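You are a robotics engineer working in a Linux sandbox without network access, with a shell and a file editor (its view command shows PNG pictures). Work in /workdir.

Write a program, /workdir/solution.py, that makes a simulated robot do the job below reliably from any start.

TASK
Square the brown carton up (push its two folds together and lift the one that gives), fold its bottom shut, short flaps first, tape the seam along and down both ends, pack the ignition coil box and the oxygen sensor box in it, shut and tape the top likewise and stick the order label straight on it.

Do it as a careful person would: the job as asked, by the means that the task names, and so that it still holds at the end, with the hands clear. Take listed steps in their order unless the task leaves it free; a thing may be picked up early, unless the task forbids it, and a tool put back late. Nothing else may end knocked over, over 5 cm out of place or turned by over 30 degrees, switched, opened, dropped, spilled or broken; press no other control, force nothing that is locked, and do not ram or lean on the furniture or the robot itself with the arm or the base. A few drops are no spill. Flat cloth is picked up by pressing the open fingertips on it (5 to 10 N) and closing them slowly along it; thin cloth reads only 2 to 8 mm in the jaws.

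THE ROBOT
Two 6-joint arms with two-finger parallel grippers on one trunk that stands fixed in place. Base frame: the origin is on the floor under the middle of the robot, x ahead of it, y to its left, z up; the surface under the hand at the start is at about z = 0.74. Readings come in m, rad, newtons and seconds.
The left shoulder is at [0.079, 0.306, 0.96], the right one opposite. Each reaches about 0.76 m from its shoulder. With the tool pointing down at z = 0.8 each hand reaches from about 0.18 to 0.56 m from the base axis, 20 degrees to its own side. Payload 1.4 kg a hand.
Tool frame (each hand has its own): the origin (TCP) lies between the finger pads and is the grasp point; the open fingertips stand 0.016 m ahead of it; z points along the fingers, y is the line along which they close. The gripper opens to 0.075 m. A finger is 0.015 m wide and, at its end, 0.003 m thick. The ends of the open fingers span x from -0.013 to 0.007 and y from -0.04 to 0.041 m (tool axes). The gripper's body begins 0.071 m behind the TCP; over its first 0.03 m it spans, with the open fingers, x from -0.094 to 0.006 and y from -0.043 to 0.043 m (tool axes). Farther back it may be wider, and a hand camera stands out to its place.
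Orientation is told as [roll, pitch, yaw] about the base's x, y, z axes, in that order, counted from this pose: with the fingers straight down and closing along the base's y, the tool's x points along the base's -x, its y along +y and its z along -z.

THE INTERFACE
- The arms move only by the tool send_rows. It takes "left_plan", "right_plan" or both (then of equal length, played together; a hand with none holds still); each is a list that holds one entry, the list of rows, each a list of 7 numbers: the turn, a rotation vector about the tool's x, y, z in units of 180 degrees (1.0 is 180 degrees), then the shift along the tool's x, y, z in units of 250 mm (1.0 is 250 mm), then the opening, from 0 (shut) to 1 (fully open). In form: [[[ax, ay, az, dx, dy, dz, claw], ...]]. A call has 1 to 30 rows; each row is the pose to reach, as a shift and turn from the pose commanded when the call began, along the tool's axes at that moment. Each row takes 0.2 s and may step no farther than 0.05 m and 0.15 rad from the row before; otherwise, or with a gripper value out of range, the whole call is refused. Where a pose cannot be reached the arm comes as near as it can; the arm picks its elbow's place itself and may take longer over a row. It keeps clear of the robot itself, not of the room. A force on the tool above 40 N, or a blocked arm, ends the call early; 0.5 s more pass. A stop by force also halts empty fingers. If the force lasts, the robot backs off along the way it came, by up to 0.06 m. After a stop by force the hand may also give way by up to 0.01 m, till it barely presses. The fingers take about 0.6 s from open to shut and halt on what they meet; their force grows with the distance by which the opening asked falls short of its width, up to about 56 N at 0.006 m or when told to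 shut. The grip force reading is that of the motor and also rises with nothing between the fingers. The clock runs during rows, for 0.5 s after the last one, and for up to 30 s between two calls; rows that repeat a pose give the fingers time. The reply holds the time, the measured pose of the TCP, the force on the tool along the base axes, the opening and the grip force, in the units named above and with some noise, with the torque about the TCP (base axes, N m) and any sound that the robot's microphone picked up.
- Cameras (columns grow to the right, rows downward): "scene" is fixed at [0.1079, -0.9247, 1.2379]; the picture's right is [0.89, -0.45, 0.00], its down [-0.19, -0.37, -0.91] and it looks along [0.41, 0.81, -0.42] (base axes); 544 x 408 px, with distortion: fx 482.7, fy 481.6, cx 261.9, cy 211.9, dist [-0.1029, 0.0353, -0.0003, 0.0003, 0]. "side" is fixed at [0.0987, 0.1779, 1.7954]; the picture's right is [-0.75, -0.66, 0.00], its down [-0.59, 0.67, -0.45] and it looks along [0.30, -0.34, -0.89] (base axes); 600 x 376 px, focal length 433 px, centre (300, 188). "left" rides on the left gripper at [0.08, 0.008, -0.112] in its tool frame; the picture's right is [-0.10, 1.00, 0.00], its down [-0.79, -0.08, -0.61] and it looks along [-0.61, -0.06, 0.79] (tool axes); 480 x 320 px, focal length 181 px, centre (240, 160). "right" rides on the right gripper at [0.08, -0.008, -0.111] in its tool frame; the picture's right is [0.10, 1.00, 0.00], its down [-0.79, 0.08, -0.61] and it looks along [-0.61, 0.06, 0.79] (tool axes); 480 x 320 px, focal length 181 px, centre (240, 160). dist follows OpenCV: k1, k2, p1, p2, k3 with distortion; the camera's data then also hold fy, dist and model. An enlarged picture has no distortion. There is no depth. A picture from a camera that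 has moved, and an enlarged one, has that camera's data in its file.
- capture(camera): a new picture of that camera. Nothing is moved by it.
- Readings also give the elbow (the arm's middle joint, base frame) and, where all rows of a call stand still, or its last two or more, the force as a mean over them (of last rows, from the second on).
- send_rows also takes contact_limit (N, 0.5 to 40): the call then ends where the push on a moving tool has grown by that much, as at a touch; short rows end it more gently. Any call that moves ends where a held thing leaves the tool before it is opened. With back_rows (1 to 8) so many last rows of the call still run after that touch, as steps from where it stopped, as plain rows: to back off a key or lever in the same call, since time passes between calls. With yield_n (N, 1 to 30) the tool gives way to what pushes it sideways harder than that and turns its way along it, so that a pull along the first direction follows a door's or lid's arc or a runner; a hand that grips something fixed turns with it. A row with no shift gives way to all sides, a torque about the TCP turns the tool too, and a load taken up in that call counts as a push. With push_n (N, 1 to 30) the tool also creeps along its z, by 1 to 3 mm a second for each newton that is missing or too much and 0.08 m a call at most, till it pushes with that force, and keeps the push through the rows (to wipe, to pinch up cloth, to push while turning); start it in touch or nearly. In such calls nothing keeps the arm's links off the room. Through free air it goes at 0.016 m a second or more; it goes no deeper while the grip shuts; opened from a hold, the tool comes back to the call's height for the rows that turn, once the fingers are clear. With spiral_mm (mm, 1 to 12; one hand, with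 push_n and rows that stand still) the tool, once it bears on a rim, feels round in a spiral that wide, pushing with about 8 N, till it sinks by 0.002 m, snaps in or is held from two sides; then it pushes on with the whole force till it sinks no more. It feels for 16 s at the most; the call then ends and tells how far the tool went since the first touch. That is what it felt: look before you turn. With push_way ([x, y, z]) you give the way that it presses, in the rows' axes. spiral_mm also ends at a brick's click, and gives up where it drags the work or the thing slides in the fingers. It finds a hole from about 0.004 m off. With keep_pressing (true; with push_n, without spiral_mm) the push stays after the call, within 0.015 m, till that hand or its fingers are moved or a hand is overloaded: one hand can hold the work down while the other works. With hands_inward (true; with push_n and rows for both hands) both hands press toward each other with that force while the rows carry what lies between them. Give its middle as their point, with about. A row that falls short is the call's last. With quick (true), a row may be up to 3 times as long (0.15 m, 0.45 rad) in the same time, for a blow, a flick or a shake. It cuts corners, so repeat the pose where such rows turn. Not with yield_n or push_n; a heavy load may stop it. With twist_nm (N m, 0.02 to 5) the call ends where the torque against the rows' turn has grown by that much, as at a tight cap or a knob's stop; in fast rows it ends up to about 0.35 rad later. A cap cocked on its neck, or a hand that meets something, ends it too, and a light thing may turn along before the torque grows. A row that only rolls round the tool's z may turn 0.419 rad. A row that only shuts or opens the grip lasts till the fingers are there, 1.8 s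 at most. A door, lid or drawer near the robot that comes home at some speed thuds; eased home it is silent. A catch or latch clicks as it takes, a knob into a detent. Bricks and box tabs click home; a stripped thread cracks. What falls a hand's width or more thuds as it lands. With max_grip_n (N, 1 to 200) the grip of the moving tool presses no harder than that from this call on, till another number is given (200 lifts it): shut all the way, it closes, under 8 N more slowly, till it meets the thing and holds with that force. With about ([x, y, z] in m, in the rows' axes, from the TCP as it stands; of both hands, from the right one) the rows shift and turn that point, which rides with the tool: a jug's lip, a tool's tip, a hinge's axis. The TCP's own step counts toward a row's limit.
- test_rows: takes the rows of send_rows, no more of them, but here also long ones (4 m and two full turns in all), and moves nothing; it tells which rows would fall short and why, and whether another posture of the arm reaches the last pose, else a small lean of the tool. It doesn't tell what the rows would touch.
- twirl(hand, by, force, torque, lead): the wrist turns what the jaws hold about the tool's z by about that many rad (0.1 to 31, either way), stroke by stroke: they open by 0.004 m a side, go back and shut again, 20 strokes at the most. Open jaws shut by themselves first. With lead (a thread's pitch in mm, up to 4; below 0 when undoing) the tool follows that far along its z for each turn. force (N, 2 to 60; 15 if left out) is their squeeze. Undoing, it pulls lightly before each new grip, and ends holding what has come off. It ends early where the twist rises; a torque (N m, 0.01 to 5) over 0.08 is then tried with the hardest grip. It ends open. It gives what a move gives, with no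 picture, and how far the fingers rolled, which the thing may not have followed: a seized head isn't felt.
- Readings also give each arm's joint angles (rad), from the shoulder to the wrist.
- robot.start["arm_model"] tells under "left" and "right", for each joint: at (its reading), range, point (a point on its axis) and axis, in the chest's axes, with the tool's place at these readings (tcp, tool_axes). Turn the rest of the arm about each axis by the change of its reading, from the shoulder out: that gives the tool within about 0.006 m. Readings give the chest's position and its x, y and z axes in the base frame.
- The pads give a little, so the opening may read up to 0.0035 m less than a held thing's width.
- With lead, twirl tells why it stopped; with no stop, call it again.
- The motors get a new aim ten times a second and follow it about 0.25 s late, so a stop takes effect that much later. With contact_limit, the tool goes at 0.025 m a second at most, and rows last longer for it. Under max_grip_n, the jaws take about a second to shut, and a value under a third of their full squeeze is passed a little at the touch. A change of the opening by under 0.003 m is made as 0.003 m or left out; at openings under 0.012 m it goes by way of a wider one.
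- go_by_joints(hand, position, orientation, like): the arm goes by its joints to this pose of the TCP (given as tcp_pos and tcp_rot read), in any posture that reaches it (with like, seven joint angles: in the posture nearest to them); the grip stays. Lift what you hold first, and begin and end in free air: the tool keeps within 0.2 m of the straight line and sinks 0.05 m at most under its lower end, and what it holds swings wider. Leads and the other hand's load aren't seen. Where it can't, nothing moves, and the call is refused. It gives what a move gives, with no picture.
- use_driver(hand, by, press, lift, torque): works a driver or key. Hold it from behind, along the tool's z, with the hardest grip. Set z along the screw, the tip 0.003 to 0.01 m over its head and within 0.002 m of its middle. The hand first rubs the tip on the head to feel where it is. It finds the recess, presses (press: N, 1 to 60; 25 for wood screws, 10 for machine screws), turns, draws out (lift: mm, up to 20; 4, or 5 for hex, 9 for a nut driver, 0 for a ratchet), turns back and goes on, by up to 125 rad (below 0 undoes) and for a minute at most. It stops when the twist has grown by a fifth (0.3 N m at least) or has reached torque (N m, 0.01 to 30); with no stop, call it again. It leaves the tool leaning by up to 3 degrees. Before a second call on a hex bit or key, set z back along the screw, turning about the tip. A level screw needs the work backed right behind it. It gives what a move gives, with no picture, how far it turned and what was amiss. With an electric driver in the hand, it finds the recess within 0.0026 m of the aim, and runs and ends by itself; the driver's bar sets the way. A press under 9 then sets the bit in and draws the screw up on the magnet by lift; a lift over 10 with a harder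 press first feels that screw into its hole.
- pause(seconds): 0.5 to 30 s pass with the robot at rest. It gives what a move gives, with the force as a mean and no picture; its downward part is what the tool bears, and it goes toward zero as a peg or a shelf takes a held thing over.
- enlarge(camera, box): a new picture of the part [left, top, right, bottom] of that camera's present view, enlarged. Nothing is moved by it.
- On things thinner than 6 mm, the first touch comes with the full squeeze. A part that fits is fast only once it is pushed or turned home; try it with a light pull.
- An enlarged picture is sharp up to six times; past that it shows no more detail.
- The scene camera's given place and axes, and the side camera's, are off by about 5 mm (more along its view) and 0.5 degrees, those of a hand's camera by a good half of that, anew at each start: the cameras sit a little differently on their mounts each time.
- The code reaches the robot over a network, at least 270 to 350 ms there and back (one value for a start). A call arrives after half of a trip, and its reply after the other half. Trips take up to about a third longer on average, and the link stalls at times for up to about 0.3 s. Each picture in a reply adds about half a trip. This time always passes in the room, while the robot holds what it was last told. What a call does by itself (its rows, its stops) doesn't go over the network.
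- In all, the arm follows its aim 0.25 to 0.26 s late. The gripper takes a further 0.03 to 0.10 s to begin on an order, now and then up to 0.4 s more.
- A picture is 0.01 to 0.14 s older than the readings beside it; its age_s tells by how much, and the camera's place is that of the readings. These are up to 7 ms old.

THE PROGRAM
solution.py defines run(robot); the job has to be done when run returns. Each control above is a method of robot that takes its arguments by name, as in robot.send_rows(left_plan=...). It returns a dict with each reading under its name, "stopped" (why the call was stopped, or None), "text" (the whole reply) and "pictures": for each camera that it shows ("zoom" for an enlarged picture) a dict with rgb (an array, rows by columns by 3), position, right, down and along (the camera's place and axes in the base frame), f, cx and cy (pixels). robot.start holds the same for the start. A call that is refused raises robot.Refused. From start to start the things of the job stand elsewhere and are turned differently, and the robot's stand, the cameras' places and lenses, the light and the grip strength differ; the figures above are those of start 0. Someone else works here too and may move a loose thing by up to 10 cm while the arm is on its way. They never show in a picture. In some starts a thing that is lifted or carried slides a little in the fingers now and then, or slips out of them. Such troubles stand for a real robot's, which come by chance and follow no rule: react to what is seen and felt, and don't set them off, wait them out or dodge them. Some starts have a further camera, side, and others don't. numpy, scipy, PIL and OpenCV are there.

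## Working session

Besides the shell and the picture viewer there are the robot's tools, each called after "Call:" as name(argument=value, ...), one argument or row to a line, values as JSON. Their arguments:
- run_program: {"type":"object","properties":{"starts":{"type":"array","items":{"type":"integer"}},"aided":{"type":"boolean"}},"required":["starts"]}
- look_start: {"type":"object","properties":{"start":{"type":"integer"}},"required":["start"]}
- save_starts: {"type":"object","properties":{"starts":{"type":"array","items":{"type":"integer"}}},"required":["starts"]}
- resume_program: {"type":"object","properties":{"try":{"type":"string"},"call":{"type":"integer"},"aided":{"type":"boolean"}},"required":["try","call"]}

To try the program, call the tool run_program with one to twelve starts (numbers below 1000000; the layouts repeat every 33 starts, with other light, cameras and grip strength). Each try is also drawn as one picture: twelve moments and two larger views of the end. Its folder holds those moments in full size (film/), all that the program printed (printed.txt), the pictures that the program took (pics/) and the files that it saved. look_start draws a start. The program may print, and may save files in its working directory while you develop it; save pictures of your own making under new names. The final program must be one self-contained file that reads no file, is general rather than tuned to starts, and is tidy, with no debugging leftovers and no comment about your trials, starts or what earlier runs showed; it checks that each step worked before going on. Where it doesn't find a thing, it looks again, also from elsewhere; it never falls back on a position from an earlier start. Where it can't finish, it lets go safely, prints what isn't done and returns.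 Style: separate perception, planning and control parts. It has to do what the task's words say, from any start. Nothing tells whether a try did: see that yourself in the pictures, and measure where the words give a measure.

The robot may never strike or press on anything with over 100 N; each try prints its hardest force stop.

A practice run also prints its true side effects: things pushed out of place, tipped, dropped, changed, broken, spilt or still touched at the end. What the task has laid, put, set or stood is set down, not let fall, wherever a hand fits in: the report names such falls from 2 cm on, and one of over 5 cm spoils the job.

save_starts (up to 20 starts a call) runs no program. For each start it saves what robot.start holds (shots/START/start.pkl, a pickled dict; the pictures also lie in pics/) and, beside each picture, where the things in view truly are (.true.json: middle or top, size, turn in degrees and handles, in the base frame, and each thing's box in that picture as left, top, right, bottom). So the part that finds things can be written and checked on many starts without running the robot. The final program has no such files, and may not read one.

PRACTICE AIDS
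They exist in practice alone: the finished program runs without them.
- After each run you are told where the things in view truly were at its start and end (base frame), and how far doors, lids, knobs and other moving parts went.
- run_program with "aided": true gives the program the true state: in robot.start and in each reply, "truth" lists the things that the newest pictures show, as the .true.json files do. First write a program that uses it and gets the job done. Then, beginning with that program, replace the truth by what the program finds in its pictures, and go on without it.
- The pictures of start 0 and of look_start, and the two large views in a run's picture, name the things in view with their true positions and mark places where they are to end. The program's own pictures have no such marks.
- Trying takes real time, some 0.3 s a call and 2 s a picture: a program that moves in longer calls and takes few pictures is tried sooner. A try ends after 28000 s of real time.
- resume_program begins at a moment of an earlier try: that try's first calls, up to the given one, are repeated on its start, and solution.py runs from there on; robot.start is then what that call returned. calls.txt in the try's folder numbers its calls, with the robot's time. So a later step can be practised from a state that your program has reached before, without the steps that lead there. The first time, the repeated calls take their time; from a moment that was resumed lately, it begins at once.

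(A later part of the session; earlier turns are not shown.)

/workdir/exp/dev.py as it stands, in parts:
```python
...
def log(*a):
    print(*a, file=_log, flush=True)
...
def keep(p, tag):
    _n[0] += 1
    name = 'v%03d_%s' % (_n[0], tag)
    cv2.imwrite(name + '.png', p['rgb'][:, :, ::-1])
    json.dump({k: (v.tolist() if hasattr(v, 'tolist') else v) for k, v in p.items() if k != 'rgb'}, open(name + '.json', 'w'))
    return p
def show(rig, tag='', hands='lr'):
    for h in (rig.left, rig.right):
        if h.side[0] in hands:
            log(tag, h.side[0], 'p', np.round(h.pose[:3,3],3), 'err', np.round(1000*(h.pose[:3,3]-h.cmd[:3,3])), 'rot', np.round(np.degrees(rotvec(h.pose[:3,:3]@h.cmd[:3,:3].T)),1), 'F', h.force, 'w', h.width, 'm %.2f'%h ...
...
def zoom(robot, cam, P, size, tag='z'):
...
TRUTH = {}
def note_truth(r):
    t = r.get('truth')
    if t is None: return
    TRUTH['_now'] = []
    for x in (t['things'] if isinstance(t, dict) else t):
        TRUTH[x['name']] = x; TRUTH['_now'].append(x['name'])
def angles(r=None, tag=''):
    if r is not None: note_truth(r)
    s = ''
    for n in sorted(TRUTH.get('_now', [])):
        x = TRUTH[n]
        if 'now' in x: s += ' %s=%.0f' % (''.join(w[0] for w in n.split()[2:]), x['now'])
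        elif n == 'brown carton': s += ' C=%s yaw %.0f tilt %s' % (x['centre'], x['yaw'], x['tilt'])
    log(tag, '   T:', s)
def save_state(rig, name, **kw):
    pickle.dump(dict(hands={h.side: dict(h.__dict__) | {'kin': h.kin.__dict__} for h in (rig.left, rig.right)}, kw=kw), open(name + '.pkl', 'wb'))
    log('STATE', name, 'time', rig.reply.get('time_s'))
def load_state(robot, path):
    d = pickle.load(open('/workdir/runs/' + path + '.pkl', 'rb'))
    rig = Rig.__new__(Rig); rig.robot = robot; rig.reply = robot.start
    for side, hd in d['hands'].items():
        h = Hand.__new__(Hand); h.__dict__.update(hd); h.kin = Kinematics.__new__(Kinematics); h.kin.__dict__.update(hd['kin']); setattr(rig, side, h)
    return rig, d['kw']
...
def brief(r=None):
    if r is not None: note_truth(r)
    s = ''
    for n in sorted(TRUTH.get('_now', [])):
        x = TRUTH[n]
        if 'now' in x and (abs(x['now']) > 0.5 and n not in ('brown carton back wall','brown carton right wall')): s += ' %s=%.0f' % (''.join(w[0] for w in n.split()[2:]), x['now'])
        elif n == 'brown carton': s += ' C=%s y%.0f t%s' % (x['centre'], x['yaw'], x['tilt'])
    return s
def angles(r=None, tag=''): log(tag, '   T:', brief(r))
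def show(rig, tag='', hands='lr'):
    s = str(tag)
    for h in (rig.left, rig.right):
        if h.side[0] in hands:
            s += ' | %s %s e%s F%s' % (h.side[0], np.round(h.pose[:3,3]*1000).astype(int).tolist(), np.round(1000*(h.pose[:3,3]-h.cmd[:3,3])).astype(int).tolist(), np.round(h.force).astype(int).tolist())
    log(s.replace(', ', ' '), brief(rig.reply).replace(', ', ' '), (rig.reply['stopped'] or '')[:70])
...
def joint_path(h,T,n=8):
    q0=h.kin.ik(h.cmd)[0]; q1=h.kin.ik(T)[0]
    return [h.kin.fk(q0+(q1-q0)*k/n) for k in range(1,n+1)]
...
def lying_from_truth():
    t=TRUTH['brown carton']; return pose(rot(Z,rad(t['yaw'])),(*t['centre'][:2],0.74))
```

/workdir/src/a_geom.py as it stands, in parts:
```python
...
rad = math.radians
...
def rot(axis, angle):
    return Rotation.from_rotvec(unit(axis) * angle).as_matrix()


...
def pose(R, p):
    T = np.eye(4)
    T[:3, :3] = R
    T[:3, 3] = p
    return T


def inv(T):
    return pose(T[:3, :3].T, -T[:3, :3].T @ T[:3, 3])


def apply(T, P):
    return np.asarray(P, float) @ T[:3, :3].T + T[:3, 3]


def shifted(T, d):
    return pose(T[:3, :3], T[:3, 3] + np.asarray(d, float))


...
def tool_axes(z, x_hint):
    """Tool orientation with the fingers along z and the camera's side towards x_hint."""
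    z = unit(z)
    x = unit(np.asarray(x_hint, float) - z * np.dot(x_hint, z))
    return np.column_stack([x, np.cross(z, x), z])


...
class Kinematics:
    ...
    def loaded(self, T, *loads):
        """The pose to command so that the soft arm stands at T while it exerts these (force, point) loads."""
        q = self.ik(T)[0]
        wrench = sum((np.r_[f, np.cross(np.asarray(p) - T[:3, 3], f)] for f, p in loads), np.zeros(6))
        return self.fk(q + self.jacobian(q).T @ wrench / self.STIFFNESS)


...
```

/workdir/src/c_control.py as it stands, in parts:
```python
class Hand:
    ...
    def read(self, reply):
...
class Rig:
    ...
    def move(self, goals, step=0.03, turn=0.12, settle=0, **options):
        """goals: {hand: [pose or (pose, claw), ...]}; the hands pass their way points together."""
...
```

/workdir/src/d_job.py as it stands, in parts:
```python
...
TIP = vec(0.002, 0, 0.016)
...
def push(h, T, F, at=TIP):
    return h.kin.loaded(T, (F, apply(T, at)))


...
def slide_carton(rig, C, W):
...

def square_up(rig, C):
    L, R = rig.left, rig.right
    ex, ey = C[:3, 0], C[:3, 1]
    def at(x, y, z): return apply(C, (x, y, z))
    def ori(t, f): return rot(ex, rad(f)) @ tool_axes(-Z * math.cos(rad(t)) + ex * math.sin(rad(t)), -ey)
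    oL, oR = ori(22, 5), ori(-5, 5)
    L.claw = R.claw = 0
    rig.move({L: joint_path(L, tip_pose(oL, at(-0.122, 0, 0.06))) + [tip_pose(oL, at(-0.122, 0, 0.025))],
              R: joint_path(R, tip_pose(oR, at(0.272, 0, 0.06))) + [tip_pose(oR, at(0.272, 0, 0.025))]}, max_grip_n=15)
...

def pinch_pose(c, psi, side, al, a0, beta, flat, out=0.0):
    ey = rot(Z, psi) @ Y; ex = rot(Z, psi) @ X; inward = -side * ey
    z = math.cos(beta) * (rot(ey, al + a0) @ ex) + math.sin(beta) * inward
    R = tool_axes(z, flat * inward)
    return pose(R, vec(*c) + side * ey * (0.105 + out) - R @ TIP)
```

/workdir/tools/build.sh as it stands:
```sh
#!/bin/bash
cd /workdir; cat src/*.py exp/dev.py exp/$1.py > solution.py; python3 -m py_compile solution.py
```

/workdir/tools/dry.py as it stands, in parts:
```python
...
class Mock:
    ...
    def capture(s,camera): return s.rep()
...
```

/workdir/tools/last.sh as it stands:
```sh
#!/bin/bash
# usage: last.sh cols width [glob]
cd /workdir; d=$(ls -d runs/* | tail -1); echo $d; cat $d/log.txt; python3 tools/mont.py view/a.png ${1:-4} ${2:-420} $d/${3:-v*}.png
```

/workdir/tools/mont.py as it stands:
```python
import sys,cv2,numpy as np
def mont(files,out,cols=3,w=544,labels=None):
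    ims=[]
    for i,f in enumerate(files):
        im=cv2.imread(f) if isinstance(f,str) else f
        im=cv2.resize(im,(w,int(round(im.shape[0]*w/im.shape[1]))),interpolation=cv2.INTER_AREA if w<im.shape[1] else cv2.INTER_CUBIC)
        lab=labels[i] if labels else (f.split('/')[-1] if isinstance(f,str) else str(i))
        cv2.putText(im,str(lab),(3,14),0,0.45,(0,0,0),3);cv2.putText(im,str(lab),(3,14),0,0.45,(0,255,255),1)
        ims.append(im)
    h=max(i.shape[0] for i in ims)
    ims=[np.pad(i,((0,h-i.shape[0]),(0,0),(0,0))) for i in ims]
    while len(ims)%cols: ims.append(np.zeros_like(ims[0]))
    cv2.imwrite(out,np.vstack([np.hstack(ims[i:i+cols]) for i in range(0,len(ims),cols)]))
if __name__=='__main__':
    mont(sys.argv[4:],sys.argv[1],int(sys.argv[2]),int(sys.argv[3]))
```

Call:
resume_program(
  try="019_start13",
  call=16,
  aided=true,
)

```text
start 13: the program ran to its end; ended at 277 s after 117 calls; force stops 0; side effects: none; picture: runs/022_start13/film.png
truly, at the start (base frame, m): brown carton middle [0.407, -0.147, 0.742], turned -106.0 degrees; ignition coil box middle [0.535, 0.071, 0.762], turned -91.0 degrees; brown carton inside top [0.364, -0.134, 0.818], turned -106.0 degrees; oxygen sensor box middle [0.316, 0.153, 0.76], turned 83.0 degrees; order label middle [0.425, 0.237, 0.815], turned -83.0 degrees; brown carton front bottom flap middle [0.322, -0.122, 0.742], turned to 0.0 degrees (shut 90.0, open 0.0); brown carton left bottom flap middle [0.334, -0.094, 0.748], turned to 0.0 degrees (shut 90.0, open 0.0); brown carton left wall middle [0.416, -0.118, 0.748], turned to 2.0 degrees (shut 90.0, open 0.0); brown carton back wall middle [0.365, -0.291, 0.751], turned to 178.0 degrees (shut 90.0, open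 0.0); brown carton back bottom flap middle [0.28, -0.266, 0.751], turned to 0.0 degrees (shut 90.0, open 0.0); brown carton front top flap middle [0.492, -0.172, 0.742], turned to 0.0 degrees (shut 90.0, open 0.0); brown carton left top flap middle [0.497, -0.142, 0.748], turned to 0.0 degrees (shut 90.0, open 0.0); brown carton back top flap middle [0.45, -0.316, 0.751], turned to 0.0 degrees (shut 90.0, open 0.0); label feeder middle [0.458, 0.241, 0.777], turned -83.0 degrees; red tape gun middle [0.473, -0.476, 0.769], turned -15.0 degrees; leaflet middle [0.723, -0.099, 0.873], turned -89.0 degrees
truly, at the end (base frame, m): brown carton middle [0.426, -0.235, 0.742], turned -91.0 degrees; ignition coil box middle [0.319, 0.307, 0.762], turned -92.0 degrees; brown carton inside top [0.382, -0.234, 0.818], turned -91.0 degrees; oxygen sensor box middle [0.316, 0.153, 0.76], turned 83.0 degrees; order label middle [0.425, 0.237, 0.815], turned -83.0 degrees; red tape gun middle [0.472, -0.593, 0.769], turned 33.0 degrees; brown carton right wall middle [0.422, -0.415, 0.744], turned to 2.0 degrees (shut 90.0, open 0.0); brown carton left wall middle [0.427, -0.205, 0.748], turned to 2.0 degrees (shut 90.0, open 0.0); brown carton back wall middle [0.423, -0.385, 0.751], turned to 178.0 degrees (shut 90.0, open 0.0); brown carton left top flap middle [0.512, -0.207, 0.748], turned to 0.2 degrees (shut 90.0, open 0.0); brown carton left bottom flap middle [0.342, -0.203, 0.748], turned to 0.2 degrees (shut 90.0, open 0.0); brown carton right bottom flap middle [0.338, -0.413, 0.744], turned to 0.0 degrees (shut 90.0, open 0.0); brown carton back top flap middle [0.512, -0.387, 0.751], turned to 0.3 degrees (shut 90.0, open 0.0); brown carton back bottom flap middle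 [0.334, -0.383, 0.751], turned to 0.3 degrees (shut 90.0, open 0.0); brown carton front top flap middle [0.515, -0.237, 0.742], turned to 0.0 degrees (shut 90.0, open 0.0); brown carton front bottom flap middle [0.338, -0.233, 0.742], turned to 0.0 degrees (shut 90.0, open 0.0)
truly, parts that move: brown carton front bottom flap turns from 90 (shut) to 0 (open) degrees: 0 at the start, 0 to 0 on the way, 0 at the end; brown carton left bottom flap turns from 90 (shut) to 0 (open) degrees: 0 at the start, 0 to 0.2 on the way, 0.2 at the end; brown carton left wall turns from 90 (shut) to 0 (open) degrees: 2 at the start, 2 to 2 on the way, 2 at the end; brown carton back wall turns from 90 (shut) to 0 (open) degrees: 178 at the start, 178 to 178 on the way, 178 at the end; brown carton back bottom flap turns from 90 (shut) to 0 (open) degrees: 0 at the start, 0 to 0.3 on the way, 0.3 at the end; brown carton front top flap turns from 90 (shut) to 0 (open) degrees: 0 at the start, 0 to 0 on the way, 0 at the end; brown carton left top flap turns from 90 (shut) to 0 (open) degrees: 0 at the start, 0 to 0.2 on the way, 0.2 at the end; brown carton back top flap turns from 90 (shut) to 0 (open) degrees: 0 at the start, 0 to 0.3 on the way, 0.3 at the end
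```

```bash
cd /workdir && tools/last.sh 2 600
```

```text
runs/022_start13
32 c 9 10 h 11.5 25.4 a 2.0 | l [426 -90 778] e[-1 2 3] F[0 2 2] | r [416 -380 797] e[-4 0 -9] F[0 -1 -1]  C=[0.428 -0.19 0.742] y-90 t0 lw=2 
        C=[0.428, -0.19, 0.742] y-90 t0 lw=2
32 c 6 10 h 8.1 9.9 a 2.0 | l [431 -66 765] e[4 36 -11] F[1 8 3] | r [426 -430 785] e[5 -40 -18] F[0 -8 0]  C=[0.428 -0.169 0.748] y-91 t4 lw=2 
        C=[0.43, -0.173, 0.742] y-90 t0 lw=2
32 c 12 10 h 14.3 26.4 a 2.0 | l [426 -86 775] e[0 6 -1] F[-1 1 0] | r [418 -380 799] e[-5 0 -8] F[0 0 -2]  C=[0.428 -0.194 0.745] y-90 t2 lw=2 
        C=[0.428, -0.194, 0.742] y-90 t0 lw=2
32 c 9 6 h 10.5 11.4 a 2.0 | l [429 -69 765] e[4 20 -1] F[0 5 4] | r [430 -436 788] e[0 -21 -12] F[1 -5 -2]  C=[0.428 -0.174 0.749] y-91 t4 lw=2 
        C=[0.428, -0.181, 0.742] y-91 t0 lw=2
22 c 9 10 h 11.1 23.6 a 2.0 | l [430 -99 776] e[0 6 0] F[-2 2 0] | r [412 -386 797] e[-5 1 -9] F[1 0 0]  C=[0.427 -0.203 0.745] y-91 t2 lw=2 
        C=[0.427, -0.203, 0.742] y-91 t0 lw=2
40 c 9 10 h 11.5 22.0 a 2.0 | l [426 -110 775] e[1 4 0] F[-2 1 0] | r [415 -403 800] e[-4 -1 -8] F[0 0 -1]  C=[0.427 -0.22 0.742] y-91 t0 lw=2 
        C=[0.427, -0.22, 0.742] y-91 t0 lw=2
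32 v 14 10 h -4.3 10.6 a 2.0 | l [425 -130 775] e[-1 5 -2] F[-1 1 0] | r [408 -415 813] e[-5 0 -10] F[-1 0 -1]  C=[0.427 -0.23 0.742] y-91 t0 lw=2 
        C=[0.427, -0.23, 0.742] y-91 t0 lw=2
32 v 20 10 h -6.2 9.1 a 2.0 | l [426 -141 782] e[0 2 3] F[-2 2 1] | r [411 -428 815] e[-3 -1 -9] F[0 0 -2]  C=[0.427 -0.23 0.742] y-91 t0 lw=2 
        C=[0.427, -0.23, 0.742] y-91 t0 lw=2
32 v 14 16 h -3.8 23.9 a 2.0 | l [426 -170 799] e[3 1 2] F[1 0 -1] | r [407 -396 824] e[-1 -2 -10] F[0 0 -1]  C=[0.427 -0.233 0.742] y-91 t0 lw=2 
        C=[0.427, -0.233, 0.742] y-91 t0 lw=2
32 c 6 18 h 8.3 38.3 a 2.0 | l [419 -173 800] e[-1 5 -5] F[-2 1 0] | r [411 -394 838] e[-4 -1 -11] F[0 -1 0]  C=[0.427 -0.234 0.742] y-91 t0 lw=2 
        C=[0.427, -0.234, 0.742] y-91 t0 lw=2
32 c 12 18 h 15.0 44.9 a 2.0 | l [422 -177 804] e[3 2 2] F[0 0 0] | r [404 -396 842] e[-2 -2 -10] F[0 -1 -1]  C=[0.426 -0.235 0.742] y-91 t0 lw=2 
        C=[0.426, -0.235, 0.742] y-91 t0 lw=2
```

View /workdir/runs/022_start13/film.png

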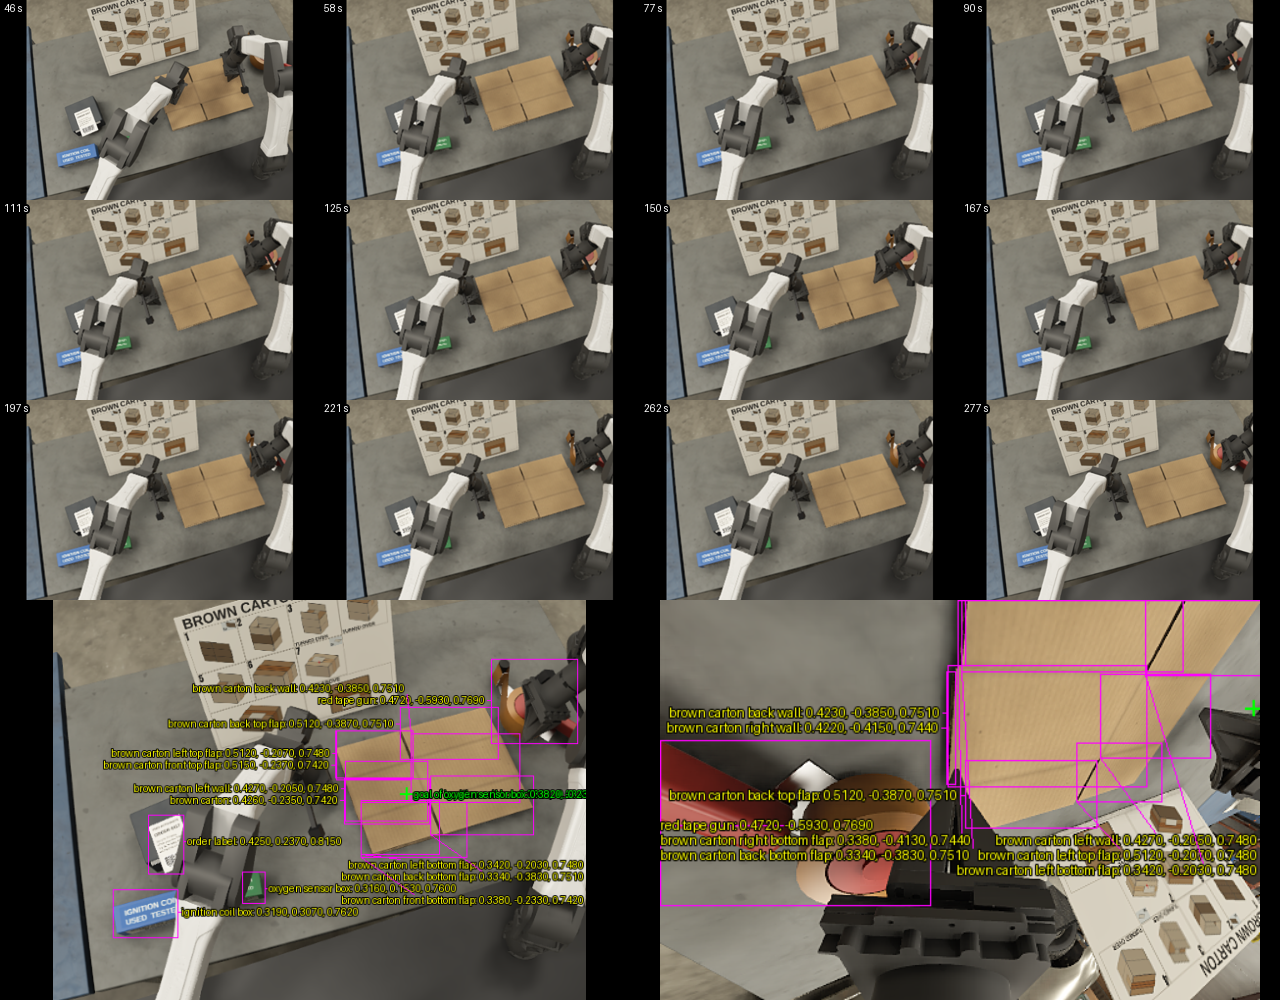

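```bash
cd /workdir && cat > exp/e9.py <<'EOF'
def run(robot):
    rig,kw=load_state(robot,'019_start13/atW'); L,R=rig.left,rig.right
    zoom(robot,'side',(.42,-.2,.8),0.5)
    L.claw=R.claw=0; first=True
    for tl_,tr_ in ((22,0),(30,0),(38,0),(46,0),(54,0),(38,8)):
        C=lying_from_truth(); ex,ey=C[:3,0],C[:3,1]
        def at(x,y,z): return apply(C,(x,y,z))
        def ori(t,f): return rot(ex,rad(f))@tool_axes(-Z*math.cos(rad(t))+ex*math.sin(rad(t)),-ey)
        oL,oR=ori(tl_,3),ori(-tr_,3)
        def tp(o,p,f=TIP): return pose(o,p-o@f)
        PL=tp(oL,at(-.12,0,.022)); PR=tp(oR,at(.27,0,.02))
        rig.move({L:[shifted(PL,Z*.02),PL],R:[shifted(PR,Z*.02),PR]}); first=False
        for h in(L,R): rig.move({h:[shifted(h.cmd,(0,0,-.04))]},contact_limit=4)
        TL=shifted(L.pose,ex*.012); TR=shifted(R.pose,-ex*.02+Z*.001); z0=R.pose[2,3]
        rig.move({L:[push(L,TL,-3*Z)],R:[push(R,TR,-2*ex)]},step=.006)
        rig.move({L:[push(L,TL,-3*Z+8*ex)],R:[push(R,TR,-8*ex)]},step=.01)
        for F in (9,12,15,18,21,24,28):
            rig.move({L:[push(L,TL,-4*Z+F*ex)],R:[push(R,shifted(TR,Z*.014),-F*ex+Z)]},step=.01,settle=1); note_truth(rig.reply)
            show(rig,'%s %s F%s h%.0f'%(tl_,tr_,F,(R.pose[2,3]-z0)*1000))
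            if TRUTH['brown carton left wall']['now']>4: break
        rig.move({L:[push(L,TL,-3*Z)],R:[shifted(TR,Z*.006+ex*.012),shifted(TR,ex*.03)]},step=.012)
        rig.move({L:[shifted(TL,-ex*.02),shifted(TL,-ex*.02+Z*.02)],R:[shifted(TR,ex*.03+Z*.04)]},step=.015); note_truth(rig.reply); log('      ',brief())
        if TRUTH['brown carton left wall']['now']>2.2:
            rig.move({R:[tp(oR,at(.22,0,.07)),push(R,tp(oR,at(.22,0,.008)),-5*Z),tp(oR,at(.22,0,.05))]},step=.02); note_truth(rig.reply); log('   flat',brief())
EOF
tools/build.sh e9 && python3 tools/dry.py 13 019_start13/atW | tail -3
```

```text
dry ok 85 calls 130 s
```

Call:
resume_program(
  try="019_start13",
  call=16,
  aided=true,
)

```text
start 13: the program ran to its end; ended at 185 s after 76 calls; force stops 0; side effects: none; picture: runs/023_start13/film.png
truly, at the start (base frame, m): brown carton middle [0.407, -0.147, 0.742], turned -106.0 degrees; ignition coil box middle [0.535, 0.071, 0.762], turned -91.0 degrees; brown carton inside top [0.364, -0.134, 0.818], turned -106.0 degrees; oxygen sensor box middle [0.316, 0.153, 0.76], turned 83.0 degrees; order label middle [0.425, 0.237, 0.815], turned -83.0 degrees; brown carton front bottom flap middle [0.322, -0.122, 0.742], turned to 0.0 degrees (shut 90.0, open 0.0); brown carton left bottom flap middle [0.334, -0.094, 0.748], turned to 0.0 degrees (shut 90.0, open 0.0); brown carton left wall middle [0.416, -0.118, 0.748], turned to 2.0 degrees (shut 90.0, open 0.0); brown carton back wall middle [0.365, -0.291, 0.751], turned to 178.0 degrees (shut 90.0, open 0.0); brown carton back bottom flap middle [0.28, -0.266, 0.751], turned to 0.0 degrees (shut 90.0, open 0.0); brown carton front top flap middle [0.492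, -0.172, 0.742], turned to 0.0 degrees (shut 90.0, open 0.0); brown carton left top flap middle [0.497, -0.142, 0.748], turned to 0.0 degrees (shut 90.0, open 0.0); brown carton back top flap middle [0.45, -0.316, 0.751], turned to 0.0 degrees (shut 90.0, open 0.0); label feeder middle [0.458, 0.241, 0.777], turned -83.0 degrees; red tape gun middle [0.473, -0.476, 0.769], turned -15.0 degrees; leaflet middle [0.723, -0.099, 0.873], turned -89.0 degrees
truly, at the end (base frame, m): brown carton middle [0.424, -0.102, 0.742], turned -93.0 degrees; ignition coil box middle [0.319, 0.307, 0.762], turned -92.0 degrees; brown carton inside top [0.379, -0.099, 0.818], turned -93.0 degrees; oxygen sensor box middle [0.316, 0.153, 0.76], turned 83.0 degrees; order label middle [0.425, 0.237, 0.815], turned -83.0 degrees; brown carton left wall middle [0.425, -0.072, 0.748], turned to 2.0 degrees (shut 90.0, open 0.0); brown carton right wall middle [0.413, -0.282, 0.744], turned to 2.0 degrees (shut 90.0, open 0.0); brown carton left top flap middle [0.51, -0.077, 0.748], turned to 0.0 degrees (shut 90.0, open 0.0); brown carton left bottom flap middle [0.341, -0.067, 0.748], turned to 0.1 degrees (shut 90.0, open 0.0); brown carton back wall middle [0.415, -0.251, 0.751], turned to 178.0 degrees (shut 90.0, open 0.0); brown carton right bottom flap middle [0.328, -0.276, 0.744], turned to -0.1 degrees (shut 90.0, open 0.0); brown carton front top flap middle [0.512, -0.107, 0.742], turned to 0.0 degrees (shut 90.0, open 0.0); brown carton front bottom flap middle [0.335, -0.096, 0.742], turned to 0.2 degrees (shut 90.0, open 0.0); brown carton back top flap middle [0.503, -0.257, 0.751], turned to 0.2 degrees (shut 90.0, open 0.0); brown carton back bottom flap middle [0.326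, -0.246, 0.751], turned to 0.2 degrees (shut 90.0, open 0.0); red tape gun middle [0.471, -0.592, 0.769], turned 34.0 degrees
truly, parts that move: brown carton front bottom flap turns from 90 (shut) to 0 (open) degrees: 0 at the start, 0 to 0.2 on the way, 0.2 at the end; brown carton left bottom flap turns from 90 (shut) to 0 (open) degrees: 0 at the start, 0 to 0.1 on the way, 0.1 at the end; brown carton left wall turns from 90 (shut) to 0 (open) degrees: 2 at the start, 2 to 8 on the way, 2 at the end; brown carton back wall turns from 90 (shut) to 0 (open) degrees: 178 at the start, 172 to 178 on the way, 178 at the end; brown carton back bottom flap turns from 90 (shut) to 0 (open) degrees: 0 at the start, 0 to 0.2 on the way, 0.2 at the end; brown carton front top flap turns from 90 (shut) to 0 (open) degrees: 0 at the start, 0 to 0 on the way, 0 at the end; brown carton left top flap turns from 90 (shut) to 0 (open) degrees: 0 at the start, 0 to 0 on the way, 0 at the end; brown carton back top flap turns from 90 (shut) to 0 (open) degrees: 0 at the start, 0 to 0.2 on the way, 0.2 at the end
```

```bash
cd /workdir && tools/last.sh 2 600
```

```text
runs/023_start13
22 0 F9 h9 | l [431 -58 764] e[3 48 -9] F[-2 11 3] | r [429 -414 766] e[5 -37 -7] F[0 -7 -1]  C=[0.431 -0.157 0.744] y-92 t1 lw=2 
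22 0 F12 h11 | l [431 -60 764] e[4 63 -19] F[-3 14 3] | r [429 -413 768] e[9 -51 -6] F[1 -10 -1]  C=[0.431 -0.157 0.745] y-91 t2 lw=2 
22 0 F15 h11 | l [431 -61 765] e[6 78 -29] F[-2 16 4] | r [429 -412 768] e[13 -66 -7] F[1 -13 0]  C=[0.431 -0.157 0.745] y-91 t2 lw=2 
22 0 F18 h11 | l [432 -62 766] e[9 92 -40] F[3 15 4] | r [429 -412 768] e[17 -81 -10] F[0 -15 0]  C=[0.431 -0.158 0.742] y-91 t0 lw=6 
        C=[0.431, -0.16, 0.742] y-91 t0 lw=2
30 0 F9 h7 | l [433 -44 764] e[4 36 -7] F[-2 9 4] | r [433 -404 765] e[5 -36 -8] F[0 -7 -1]  C=[0.43 -0.146 0.744] y-92 t1 lw=2 
30 0 F12 h10 | l [433 -45 764] e[6 50 -17] F[-2 12 4] | r [433 -402 767] e[9 -50 -6] F[2 -10 -1]  C=[0.43 -0.146 0.745] y-92 t2 lw=2 
30 0 F15 h10 | l [433 -46 765] e[8 63 -26] F[0 14 3] | r [433 -401 767] e[13 -64 -8] F[1 -12 0]  C=[0.43 -0.146 0.745] y-92 t2 lw=2 
30 0 F18 h12 | l [433 -47 765] e[10 75 -37] F[-1 18 5] | r [433 -400 769] e[16 -78 -9] F[1 -16 0]  C=[0.43 -0.146 0.745] y-92 t2 lw=2 
30 0 F21 h12 | l [433 -48 766] e[13 88 -47] F[-2 20 2] | r [433 -398 770] e[21 -92 -11] F[0 -16 0]  C=[0.43 -0.145 0.746] y-92 t2 lw=2 
30 0 F24 h13 | l [433 -49 766] e[18 99 -58] F[-2 22 3] | r [433 -397 770] e[25 -105 -14] F[-1 -21 2]  C=[0.43 -0.145 0.742] y-92 t0 lw=7 
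        C=[0.429, -0.148, 0.742] y-92 t0 lw=2
38 0 F9 h9 | l [433 -29 765] e[7 31 -5] F[0 8 3] | r [424 -392 767] e[4 -36 -8] F[1 -8 -1]  C=[0.428 -0.135 0.745] y-92 t2 lw=2 
38 0 F12 h10 | l [433 -30 765] e[9 42 -13] F[0 11 5] | r [424 -391 768] e[7 -50 -8] F[1 -11 -1]  C=[0.428 -0.135 0.745] y-92 t2 lw=2 
38 0 F15 h10 | l [433 -31 765] e[12 53 -21] F[-1 15 4] | r [424 -390 768] e[10 -64 -9] F[1 -13 0]  C=[0.428 -0.135 0.745] y-92 t2 lw=2 
38 0 F18 h11 | l [433 -32 766] e[15 64 -30] F[-3 18 5] | r [424 -388 769] e[13 -78 -11] F[0 -16 0]  C=[0.428 -0.135 0.745] y-92 t2 lw=2 
38 0 F21 h11 | l [433 -34 766] e[18 74 -39] F[0 21 5] | r [424 -387 769] e[17 -91 -14] F[1 -20 1]  C=[0.428 -0.135 0.746] y-92 t2 lw=2 
38 0 F24 h12 | l [433 -35 767] e[22 83 -48] F[1 22 5] | r [424 -386 770] e[21 -104 -16] F[0 -22 1]  C=[0.428 -0.135 0.746] y-92 t2 lw=2 
38 0 F28 h14 | l [433 -36 768] e[28 96 -60] F[1 25 3] | r [424 -384 772] e[26 -121 -21] F[-2 -24 2]  C=[0.428 -0.135 0.742] y-92 t0 lw=8 
        C=[0.427, -0.137, 0.742] y-93 t0 lw=2
46 0 F9 h10 | l [434 -15 763] e[10 27 -1] F[-1 10 4] | r [421 -380 766] e[3 -38 -7] F[0 -7 -2]  C=[0.426 -0.124 0.744] y-93 t1 lw=2 
46 0 F12 h10 | l [434 -16 764] e[12 36 -8] F[0 14 5] | r [421 -379 767] e[5 -52 -8] F[0 -12 0]  C=[0.426 -0.124 0.745] y-93 t2 lw=2 
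46 0 F15 h11 | l [433 -17 764] e[15 45 -14] F[1 14 4] | r [422 -378 768] e[8 -66 -9] F[1 -12 0]  C=[0.426 -0.124 0.744] y-93 t1 lw=3 
46 0 F18 h13 | l [433 -18 764] e[18 53 -21] F[0 17 4] | r [421 -377 770] e[11 -79 -9] F[0 -15 0]  C=[0.426 -0.124 0.742] y-93 t0 lw=7 
        C=[0.426, -0.125, 0.742] y-93 t0 lw=2
54 0 F9 h10 | l [433 2 762] e[11 25 2] F[-1 13 7] | r [420 -367 767] e[1 -34 -7] F[0 -7 -1]  C=[0.425 -0.11 0.745] y-94 t2 lw=2 
54 0 F12 h11 | l [433 1 762] e[13 33 -3] F[-1 15 6] | r [420 -366 768] e[3 -47 -7] F[0 -9 -1]  C=[0.425 -0.11 0.745] y-94 t2 lw=2 
54 0 F15 h12 | l [433 0 762] e[16 40 -9] F[-1 16 6] | r [421 -365 769] e[6 -61 -8] F[-1 -12 -1]  C=[0.425 -0.11 0.745] y-93 t2 lw=2 
54 0 F18 h13 | l [432 -1 762] e[19 48 -15] F[0 20 6] | r [421 -364 769] e[9 -74 -10] F[0 -16 0]  C=[0.425 -0.11 0.742] y-93 t0 lw=7 
        C=[0.425, -0.111, 0.742] y-94 t0 lw=2
38 8 F9 h11 | l [435 8 763] e[9 29 -3] F[-2 8 4] | r [416 -355 767] e[4 -35 -10] F[0 -8 -1]  C=[0.425 -0.098 0.745] y-94 t2 lw=2 
38 8 F12 h12 | l [435 7 764] e[11 39 -9] F[0 12 4] | r [416 -354 768] e[6 -48 -12] F[0 -10 0]  C=[0.425 -0.098 0.745] y-94 t2 lw=2 
38 8 F15 h12 | l [435 6 764] e[14 49 -17] F[1 14 4] | r [416 -353 768] e[8 -61 -15] F[1 -13 -1]  C=[0.425 -0.098 0.745] y-94 t2 lw=2 
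38 8 F18 h13 | l [434 5 764] e[18 59 -24] F[-1 17 5] | r [416 -352 769] e[11 -74 -18] F[0 -16 -1]  C=[0.425 -0.098 0.745] y-94 t2 lw=2 
38 8 F21 h14 | l [435 4 765] e[21 69 -32] F[0 18 3] | r [416 -352 770] e[14 -87 -21] F[0 -19 -1]  C=[0.425 -0.098 0.745] y-94 t2 lw=2 
38 8 F24 h14 | l [435 3 765] e[26 78 -40] F[0 22 4] | r [416 -350 770] e[17 -99 -26] F[0 -21 1]  C=[0.425 -0.098 0.746] y-94 t2 lw=2 
38 8 F28 h14 | l [434 2 766] e[32 90 -50] F[0 24 4] | r [416 -349 770] e[21 -115 -33] F[-1 -24 0]  C=[0.426 -0.098 0.746] y-94 t2 lw=2 
        C=[0.424, -0.102, 0.742] y-93 t0 lw=2
```

```bash
cd /workdir
cat > exp/e9.py <<'EOF'
def run(robot):
    rig,kw=load_state(robot,'019_start13/atW'); L,R=rig.left,rig.right
    zoom(robot,'side',(.42,-.2,.8),0.5)
    C=lying_from_truth(); slide_carton(rig,C,shifted(C,Y*.06)); note_truth(rig.reply)
    save_state(rig,'atW')
    for tl_,w in ((25,.005),(25,.007),(25,.009),(50,.005),(50,.007),(50,.009),(38,.007),(15,.007)):
        C=lying_from_truth(); ex,ey=C[:3,0],C[:3,1]
        def at(x,y,z): return apply(C,(x,y,z))
        def ori(t,f): return rot(ex,rad(f))@tool_axes(-Z*math.cos(rad(t))+ex*math.sin(rad(t)),-ey)
        oL,oR=ori(tl_,3),ori(-45,3)
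        def tp(o,p,f=TIP): return pose(o,p-o@f)
        PL=tp(oL,at(-.12,0,.022)); PR=tp(oR,at(.272,0,.024))
        rig.move({L:[shifted(PL,Z*.02),PL],R:[(shifted(PR,Z*.02),w/.075),PR]})
        for h in(L,R): rig.move({h:[shifted(h.cmd,(0,0,-.04))]},contact_limit=4)
        TL=shifted(L.pose,ex*.010); TR=shifted(R.pose,-ex*.014); z0=R.pose[2,3]
        rig.move({L:[push(L,TL,-3*Z)],R:[push(R,TR,-2*ex-3*Z)]},step=.006)
        rig.move({L:[push(L,TL,-3*Z+7*ex)],R:[push(R,TR,-7*ex-3*Z)]},step=.01)
        for F in (7,9,11,13,15,18,21,24):
            rig.move({L:[push(L,TL,-4*Z+F*ex)],R:[push(R,shifted(TR,Z*.014),-F*ex+Z)]},step=.01,settle=1); note_truth(rig.reply)
            if TRUTH['brown carton left wall']['now']>4: break
        show(rig,'%s %s/%s F%s h%.0f'%(tl_,w,R.width,F,(R.pose[2,3]-z0)*1000))
        rig.move({L:[push(L,TL,-3*Z)],R:[shifted(TR,Z*.006+ex*.012),shifted(TR,ex*.02+Z*.01)]},step=.012)
        rig.move({L:[shifted(TL,-ex*.02),shifted(TL,-ex*.02+Z*.02)],R:[shifted(TR,ex*.02+Z*.04)]},step=.015); note_truth(rig.reply); log('      ',brief())
EOF
tools/build.sh e9 && python3 tools/dry.py 13 019_start13/atW | tail -3
```

```text
dry ok 125 calls 184 s
```

Call:
resume_program(
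  try="019_start13",
  call=16,
  aided=true,
)

```text
start 13: the program ran to its end; ended at 215 s after 96 calls; force stops 0; side effects: none; picture: runs/024_start13/film.png
truly, at the start (base frame, m): brown carton middle [0.407, -0.147, 0.742], turned -106.0 degrees; ignition coil box middle [0.535, 0.071, 0.762], turned -91.0 degrees; brown carton inside top [0.364, -0.134, 0.818], turned -106.0 degrees; oxygen sensor box middle [0.316, 0.153, 0.76], turned 83.0 degrees; order label middle [0.425, 0.237, 0.815], turned -83.0 degrees; brown carton front bottom flap middle [0.322, -0.122, 0.742], turned to 0.0 degrees (shut 90.0, open 0.0); brown carton left bottom flap middle [0.334, -0.094, 0.748], turned to 0.0 degrees (shut 90.0, open 0.0); brown carton left wall middle [0.416, -0.118, 0.748], turned to 2.0 degrees (shut 90.0, open 0.0); brown carton back wall middle [0.365, -0.291, 0.751], turned to 178.0 degrees (shut 90.0, open 0.0); brown carton back bottom flap middle [0.28, -0.266, 0.751], turned to 0.0 degrees (shut 90.0, open 0.0); brown carton front top flap middle [0.492, -0.172, 0.742], turned to 0.0 degrees (shut 90.0, open 0.0); brown carton left top flap middle [0.497, -0.142, 0.748], turned to 0.0 degrees (shut 90.0, open 0.0); brown carton back top flap middle [0.45, -0.316, 0.751], turned to 0.0 degrees (shut 90.0, open 0.0); label feeder middle [0.458, 0.241, 0.777], turned -83.0 degrees; red tape gun middle [0.473, -0.476, 0.769], turned -15.0 degrees; leaflet middle [0.723, -0.099, 0.873], turned -89.0 degrees
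truly, at the end (base frame, m): brown carton middle [0.427, -0.077, 0.742], turned -95.0 degrees; ignition coil box middle [0.319, 0.307, 0.762], turned -92.0 degrees; brown carton inside top [0.383, -0.073, 0.818], turned -95.0 degrees; oxygen sensor box middle [0.316, 0.153, 0.76], turned 83.0 degrees; order label middle [0.425, 0.237, 0.815], turned -83.0 degrees; brown carton left wall middle [0.43, -0.047, 0.748], turned to 2.0 degrees (shut 90.0, open 0.0); brown carton right wall middle [0.412, -0.256, 0.744], turned to 2.0 degrees (shut 90.0, open 0.0); brown carton left bottom flap middle [0.345, -0.039, 0.748], turned to 0.1 degrees (shut 90.0, open 0.0); brown carton left top flap middle [0.515, -0.054, 0.748], turned to 0.0 degrees (shut 90.0, open 0.0); brown carton back wall middle [0.415, -0.226, 0.751], turned to 178.0 degrees (shut 90.0, open 0.0); brown carton right bottom flap middle [0.327, -0.249, 0.744], turned to 0.2 degrees (shut 90.0, open 0.0); brown carton front bottom flap middle [0.339, -0.069, 0.742], turned to 0.1 degrees (shut 90.0, open 0.0); brown carton front top flap middle [0.516, -0.084, 0.742], turned to 0.3 degrees (shut 90.0, open 0.0); brown carton back top flap middle [0.503, -0.234, 0.751], turned to 0.2 degrees (shut 90.0, open 0.0); brown carton back bottom flap middle [0.326, -0.218, 0.751], turned to 0.2 degrees (shut 90.0, open 0.0); label feeder middle [0.458, 0.241, 0.777], turned -83.0 degrees
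truly, parts that move: brown carton front bottom flap turns from 90 (shut) to 0 (open) degrees: 0 at the start, 0 to 0.2 on the way, 0.1 at the end; brown carton left bottom flap turns from 90 (shut) to 0 (open) degrees: 0 at the start, 0 to 0.1 on the way, 0.1 at the end; brown carton left wall turns from 90 (shut) to 0 (open) degrees: 2 at the start, 2 to 9.4 on the way, 2 at the end; brown carton back wall turns from 90 (shut) to 0 (open) degrees: 178 at the start, 170.6 to 178 on the way, 178 at the end; brown carton back bottom flap turns from 90 (shut) to 0 (open) degrees: 0 at the start, 0 to 0.2 on the way, 0.2 at the end; brown carton front top flap turns from 90 (shut) to 0 (open) degrees: 0 at the start, 0 to 0.3 on the way, 0.3 at the end; brown carton left top flap turns from 90 (shut) to 0 (open) degrees: 0 at the start, 0 to 0.1 on the way, 0 at the end; brown carton back top flap turns from 90 (shut) to 0 (open) degrees: 0 at the start, 0 to 0.2 on the way, 0.2 at the end
```

```bash
cd /workdir && tools/last.sh 2 600
```

```text
runs/024_start13
press | l [427 -114 772] e[21 -25 40] F[0 0 7] | r [429 -368 768] e[10 -3 14] F[0 0 5]  C=[0.431 -0.177 0.742] y-91 t0 lw=2 
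slid | l [431 -56 769] e[25 -46 36] F[2 -5 8] | r [428 -306 768] e[10 -16 13] F[0 -3 4]  C=[0.433 -0.124 0.742] y-92 t0 lw=2 
STATE atW time 59.1
25 0.005/0.0031 F15 h21 | l [438 -20 766] e[7 58 -22] F[2 12 4] | r [421 -384 773] e[3 -51 -24] F[-1 -13 1]  C=[0.431 -0.119 0.742] y-93 t0 lw=9 
        C=[0.432, -0.12, 0.742] y-92 t0 lw=2
25 0.007/0.0055 F13 h15 | l [435 -14 764] e[3 46 -17] F[-1 12 3] | r [421 -382 769] e[2 -42 -26] F[0 -11 0]  C=[0.43 -0.116 0.742] y-93 t0 lw=8 
        C=[0.431, -0.117, 0.742] y-93 t0 lw=2
25 0.009/0.0074 F13 h19 | l [436 -10 763] e[6 46 -17] F[-1 10 0] | r [417 -378 773] e[4 -42 -22] F[-1 -10 0]  C=[0.431 -0.111 0.743] y-93 t1 lw=7 
        C=[0.432, -0.112, 0.742] y-93 t0 lw=2
50 0.005/0.0055 F11 h13 | l [437 7 762] e[10 24 -3] F[-1 10 4] | r [418 -372 767] e[2 -33 -23] F[0 -10 -1]  C=[0.43 -0.104 0.744] y-94 t1 lw=4 
        C=[0.43, -0.104, 0.742] y-93 t0 lw=2
50 0.007/0.0055 F11 h16 | l [436 16 762] e[11 25 -2] F[2 11 5] | r [416 -363 769] e[2 -32 -21] F[-1 -8 -1]  C=[0.428 -0.095 0.745] y-94 t2 lw=4 
        C=[0.429, -0.096, 0.742] y-94 t0 lw=2
50 0.009/0.0074 F13 h17 | l [435 24 762] e[14 31 -6] F[1 12 4] | r [410 -354 771] e[4 -38 -23] F[0 -10 0]  C=[0.429 -0.087 0.744] y-95 t1 lw=6 
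        C=[0.429, -0.088, 0.742] y-94 t0 lw=2
38 0.007/0.0074 F15 h20 | l [434 26 763] e[10 42 -15] F[-1 12 3] | r [411 -347 774] e[6 -43 -25] F[1 -13 0]  C=[0.428 -0.081 0.742] y-95 t0 lw=9 
        C=[0.428, -0.081, 0.742] y-94 t0 lw=2
15 0.007/0.007 F18 h20 | l [435 20 762] e[7 78 -28] F[-1 16 3] | r [410 -341 773] e[7 -54 -31] F[-1 -16 1]  C=[0.427 -0.076 0.742] y-95 t0 lw=9 
        C=[0.427, -0.077, 0.742] y-95 t0 lw=2
```

```bash
cd /workdir
grep -n "59\.\|58\." runs/024_start13/calls.txt | head; python3 - <<'EOF'
import re
s=open('/workdir/src/d_job.py').read()
a=s.index('def square_up'); b=s.index('def pinch_pose')
new='''def square_up(rig, C, over=152):
    L, R = rig.left, rig.right
    ex, ey = C[:3, 0], C[:3, 1]
    def at(x, y, z): return apply(C, (x, y, z))
    def ori(t, f=3): return rot(ex, rad(f)) @ tool_axes(-Z * math.cos(rad(t)) + ex * math.sin(rad(t)), -ey)
    def tp(o, p, f): return pose(o, p - o @ f)
    lead = {L: TIP - Y * .003, R: TIP + Y * .007}
    PL, PR = tp(ori(30), at(-.12, 0, .022), lead[L]), tp(ori(-45), at(.27, 0, .028), lead[R])
    L.claw, R.claw = 0, .008 / .075
    rig.move({L: joint_path(L, shifted(PL, Z * .04)) + [PL], R: joint_path(R, shifted(PR, Z * .04)) + [PR]}, max_grip_n=15)
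    for h in (L, R):
        rig.move({h: [shifted(h.cmd, (0, 0, -0.04))]}, contact_limit=4); show(rig, 'down', h.side[0])
    TL, TR = shifted(L.pose, ex * .013), shifted(R.pose, -ex * .013)
    floor = {L: apply(L.pose, lead[L])[2] - .003, R: apply(R.pose, lead[R])[2] - .009}
    rig.move({L: [push(L, TL, ex * F - 3 * Z) for F in (2, 7)], R: [push(R, TR, -ex * F - 3 * Z) for F in (2, 7)]}, step=.007); show(rig, 'pinch')
    tips = {h: apply(inv(C), apply(h.pose, lead[h])) for h in (L, R)}
    log(tips[L], tips[R], floor)
    half = (tips[R][0] - tips[L][0] + .0056 - .36) / 2
    def left(t, F, back=0, up=0):
        p = at(tips[L][0] - .0028 - back, tips[L][1], 0) * (1, 1, 0) + Z * (floor[L] + .003 + up)
        return push(L, tp(ori(t), p, lead[L]), F * ex - 3 * Z * (F > 0))
    def right(th, t, radial, along, r=.15):
        c, s = math.cos(rad(th)), math.sin(rad(th))
        p = at(tips[R][0] + .0028 - .15 + r * c, tips[R][1], 0) * (1, 1, 0) + Z * (floor[R] + .004 + r * s)
        return push(R, tp(ori(-t, 3 + th / 10), p, lead[R]), -radial * (ex * c + Z * s) + along * (Z * c - ex * s), lead[R])
    way = ((2, 22, -2), (8, 22, .8), (14, 16, 1), (22, 11, 1.2), (33, 9, 1.4), (45, 8, 1.6))
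    rig.move({R: [right(th, 45, a, b) for th, a, b in way], L: [left(30 - th / 6, a * math.cos(rad(th))) for th, a, b in way]}, step=.008)
    show(rig, 'at45'); log(np.linalg.norm(apply(L.pose, lead[L]) - apply(R.pose, lead[R])))
    way = ((60, 45, 4), (75, 45, 2.5), (90, 45, 1), (103, 40, .5))
    rig.move({R: [right(th, t, 7, 1.7) for th, t, F in way], L: [left(24, F) for th, t, F in way]}, step=.008); show(rig, 'at103')
    rig.move({L: [left(24, 0, .04, .03), left(24, 0, .14, .13)]}); show(rig, 'left off')
    rig.move({R: [right(115, 33, 5, 1.8), right(127, 26, 3.5, 2), right(140, 20, 2, 2), right(over, 15, 1, 2)]}, step=.008); show(rig, 'over')
    rig.move({R: [right(th, 15, 0, 0, r) for th, r in ((135, .155), (120, .16), (105, .17), (95, .19))]}, step=.012); show(rig, 'free')


'''
s=s[:a]+new+s[b:]
s=s.replace("    return h.kin.loaded(T, (F, apply(T, at)))","    return shifted(h.kin.loaded(T, (F, apply(T, at))), np.asarray(F) * 0.0004)")
open('/workdir/src/d_job.py','w').write(s)
EOF
cat > exp/e8.py <<'EOF'
def run(robot):
    rig,kw=load_state(robot,'024_start13/atW'); L,R=rig.left,rig.right
    zoom(robot,'side',(.42,-.2,.8),0.5)
    square_up(rig,lying_from_truth())
    zoom(robot,'side',(.42,-.2,.8),0.5); angles()
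    save_state(rig,'tube')
    keep(robot.capture(camera='right')['pictures']['right'],'r'); keep(robot.capture(camera='left')['pictures']['left'],'l')
EOF
tools/build.sh e8 && python3 tools/dry.py 13 024_start13/atW | tail -3
```

```text
22:22 59.1 s send_rows
79:79 159.2 s send_rows
dry ok 14 calls 29 s
```

Call:
resume_program(
  try="024_start13",
  call=22,
  aided=true,
)

```text
start 13: the program ran to its end; ended at 93 s after 14 calls; force stops 0; side effects: none; picture: runs/025_start13/film.png
truly, at the start (base frame, m): brown carton middle [0.407, -0.147, 0.742], turned -106.0 degrees; ignition coil box middle [0.535, 0.071, 0.762], turned -91.0 degrees; brown carton inside top [0.364, -0.134, 0.818], turned -106.0 degrees; oxygen sensor box middle [0.316, 0.153, 0.76], turned 83.0 degrees; order label middle [0.425, 0.237, 0.815], turned -83.0 degrees; brown carton front bottom flap middle [0.322, -0.122, 0.742], turned to 0.0 degrees (shut 90.0, open 0.0); brown carton left bottom flap middle [0.334, -0.094, 0.748], turned to 0.0 degrees (shut 90.0, open 0.0); brown carton left wall middle [0.416, -0.118, 0.748], turned to 2.0 degrees (shut 90.0, open 0.0); brown carton back wall middle [0.365, -0.291, 0.751], turned to 178.0 degrees (shut 90.0, open 0.0); brown carton back bottom flap middle [0.28, -0.266, 0.751], turned to 0.0 degrees (shut 90.0, open 0.0); brown carton front top flap middle [0.492, -0.172, 0.742], turned to 0.0 degrees (shut 90.0, open 0.0); brown carton left top flap middle [0.497, -0.142, 0.748], turned to 0.0 degrees (shut 90.0, open 0.0); brown carton back top flap middle [0.45, -0.316, 0.751], turned to 0.0 degrees (shut 90.0, open 0.0); label feeder middle [0.458, 0.241, 0.777], turned -83.0 degrees; red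 tape gun middle [0.473, -0.476, 0.769], turned -15.0 degrees; leaflet middle [0.723, -0.099, 0.873], turned -89.0 degrees
truly, at the end (base frame, m): brown carton middle [0.439, -0.108, 0.742], turned -91.0 degrees; ignition coil box middle [0.319, 0.307, 0.762], turned -92.0 degrees; oxygen sensor box middle [0.316, 0.153, 0.76], turned 83.0 degrees; order label middle [0.425, 0.237, 0.815], turned -83.0 degrees; brown carton back wall middle [0.439, -0.127, 0.894], turned to 97.4 degrees (shut 90.0, open 0.0); brown carton right wall middle [0.437, -0.224, 0.818], turned to 82.6 degrees (shut 90.0, open 0.0); brown carton back bottom flap middle [0.35, -0.126, 0.894], turned to 0.0 degrees (shut 90.0, open 0.0); brown carton back top flap middle [0.527, -0.128, 0.894], turned to 0.0 degrees (shut 90.0, open 0.0); brown carton right bottom flap middle [0.352, -0.223, 0.818], turned to -0.0 degrees (shut 90.0, open 0.0); brown carton left wall middle [0.44, -0.01, 0.818], turned to 82.6 degrees (shut 90.0, open 0.0); label feeder middle [0.458, 0.241, 0.777], turned -83.0 degrees; brown carton right top flap middle [0.522, -0.225, 0.818], turned to -0.0 degrees (shut 90.0, open 0.0); brown carton left bottom flap middle [0.355, -0.009, 0.818], turned to 0.0 degrees (shut 90.0, open 0.0); brown carton left top flap middle [0.525, -0.012, 0.818], turned to 1.0 degrees (shut 90.0, open 0.0); brown carton front bottom flap middle [0.35, -0.107, 0.742], turned to 0.2 degrees (shut 90.0, open 0.0); brown carton front top flap middle [0.528, -0.109, 0.742], turned to 0.0 degrees (shut 90.0, open 0.0)
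truly, parts that move: brown carton front bottom flap turns from 90 (shut) to 0 (open) degrees: 0 at the start, 0 to 0.2 on the way, 0.2 at the end; brown carton left bottom flap turns from 90 (shut) to 0 (open) degrees: 0 at the start, 0 to 0 on the way, 0 at the end; brown carton left wall turns from 90 (shut) to 0 (open) degrees: 2 at the start, 2 to 135 on the way, 82.6 at the end; brown carton back wall turns from 90 (shut) to 0 (open) degrees: 178 at the start, 45 to 178 on the way, 97.4 at the end; brown carton back bottom flap turns from 90 (shut) to 0 (open) degrees: 0 at the start, 0 to 0 on the way, 0 at the end; brown carton front top flap turns from 90 (shut) to 0 (open) degrees: 0 at the start, 0 to 0 on the way, 0 at the end; brown carton left top flap turns from 90 (shut) to 0 (open) degrees: 0 at the start, 0 to 1 on the way, 1 at the end; brown carton back top flap turns from 90 (shut) to 0 (open) degrees: 0 at the start, 0 to 0 on the way, 0 at the end
```

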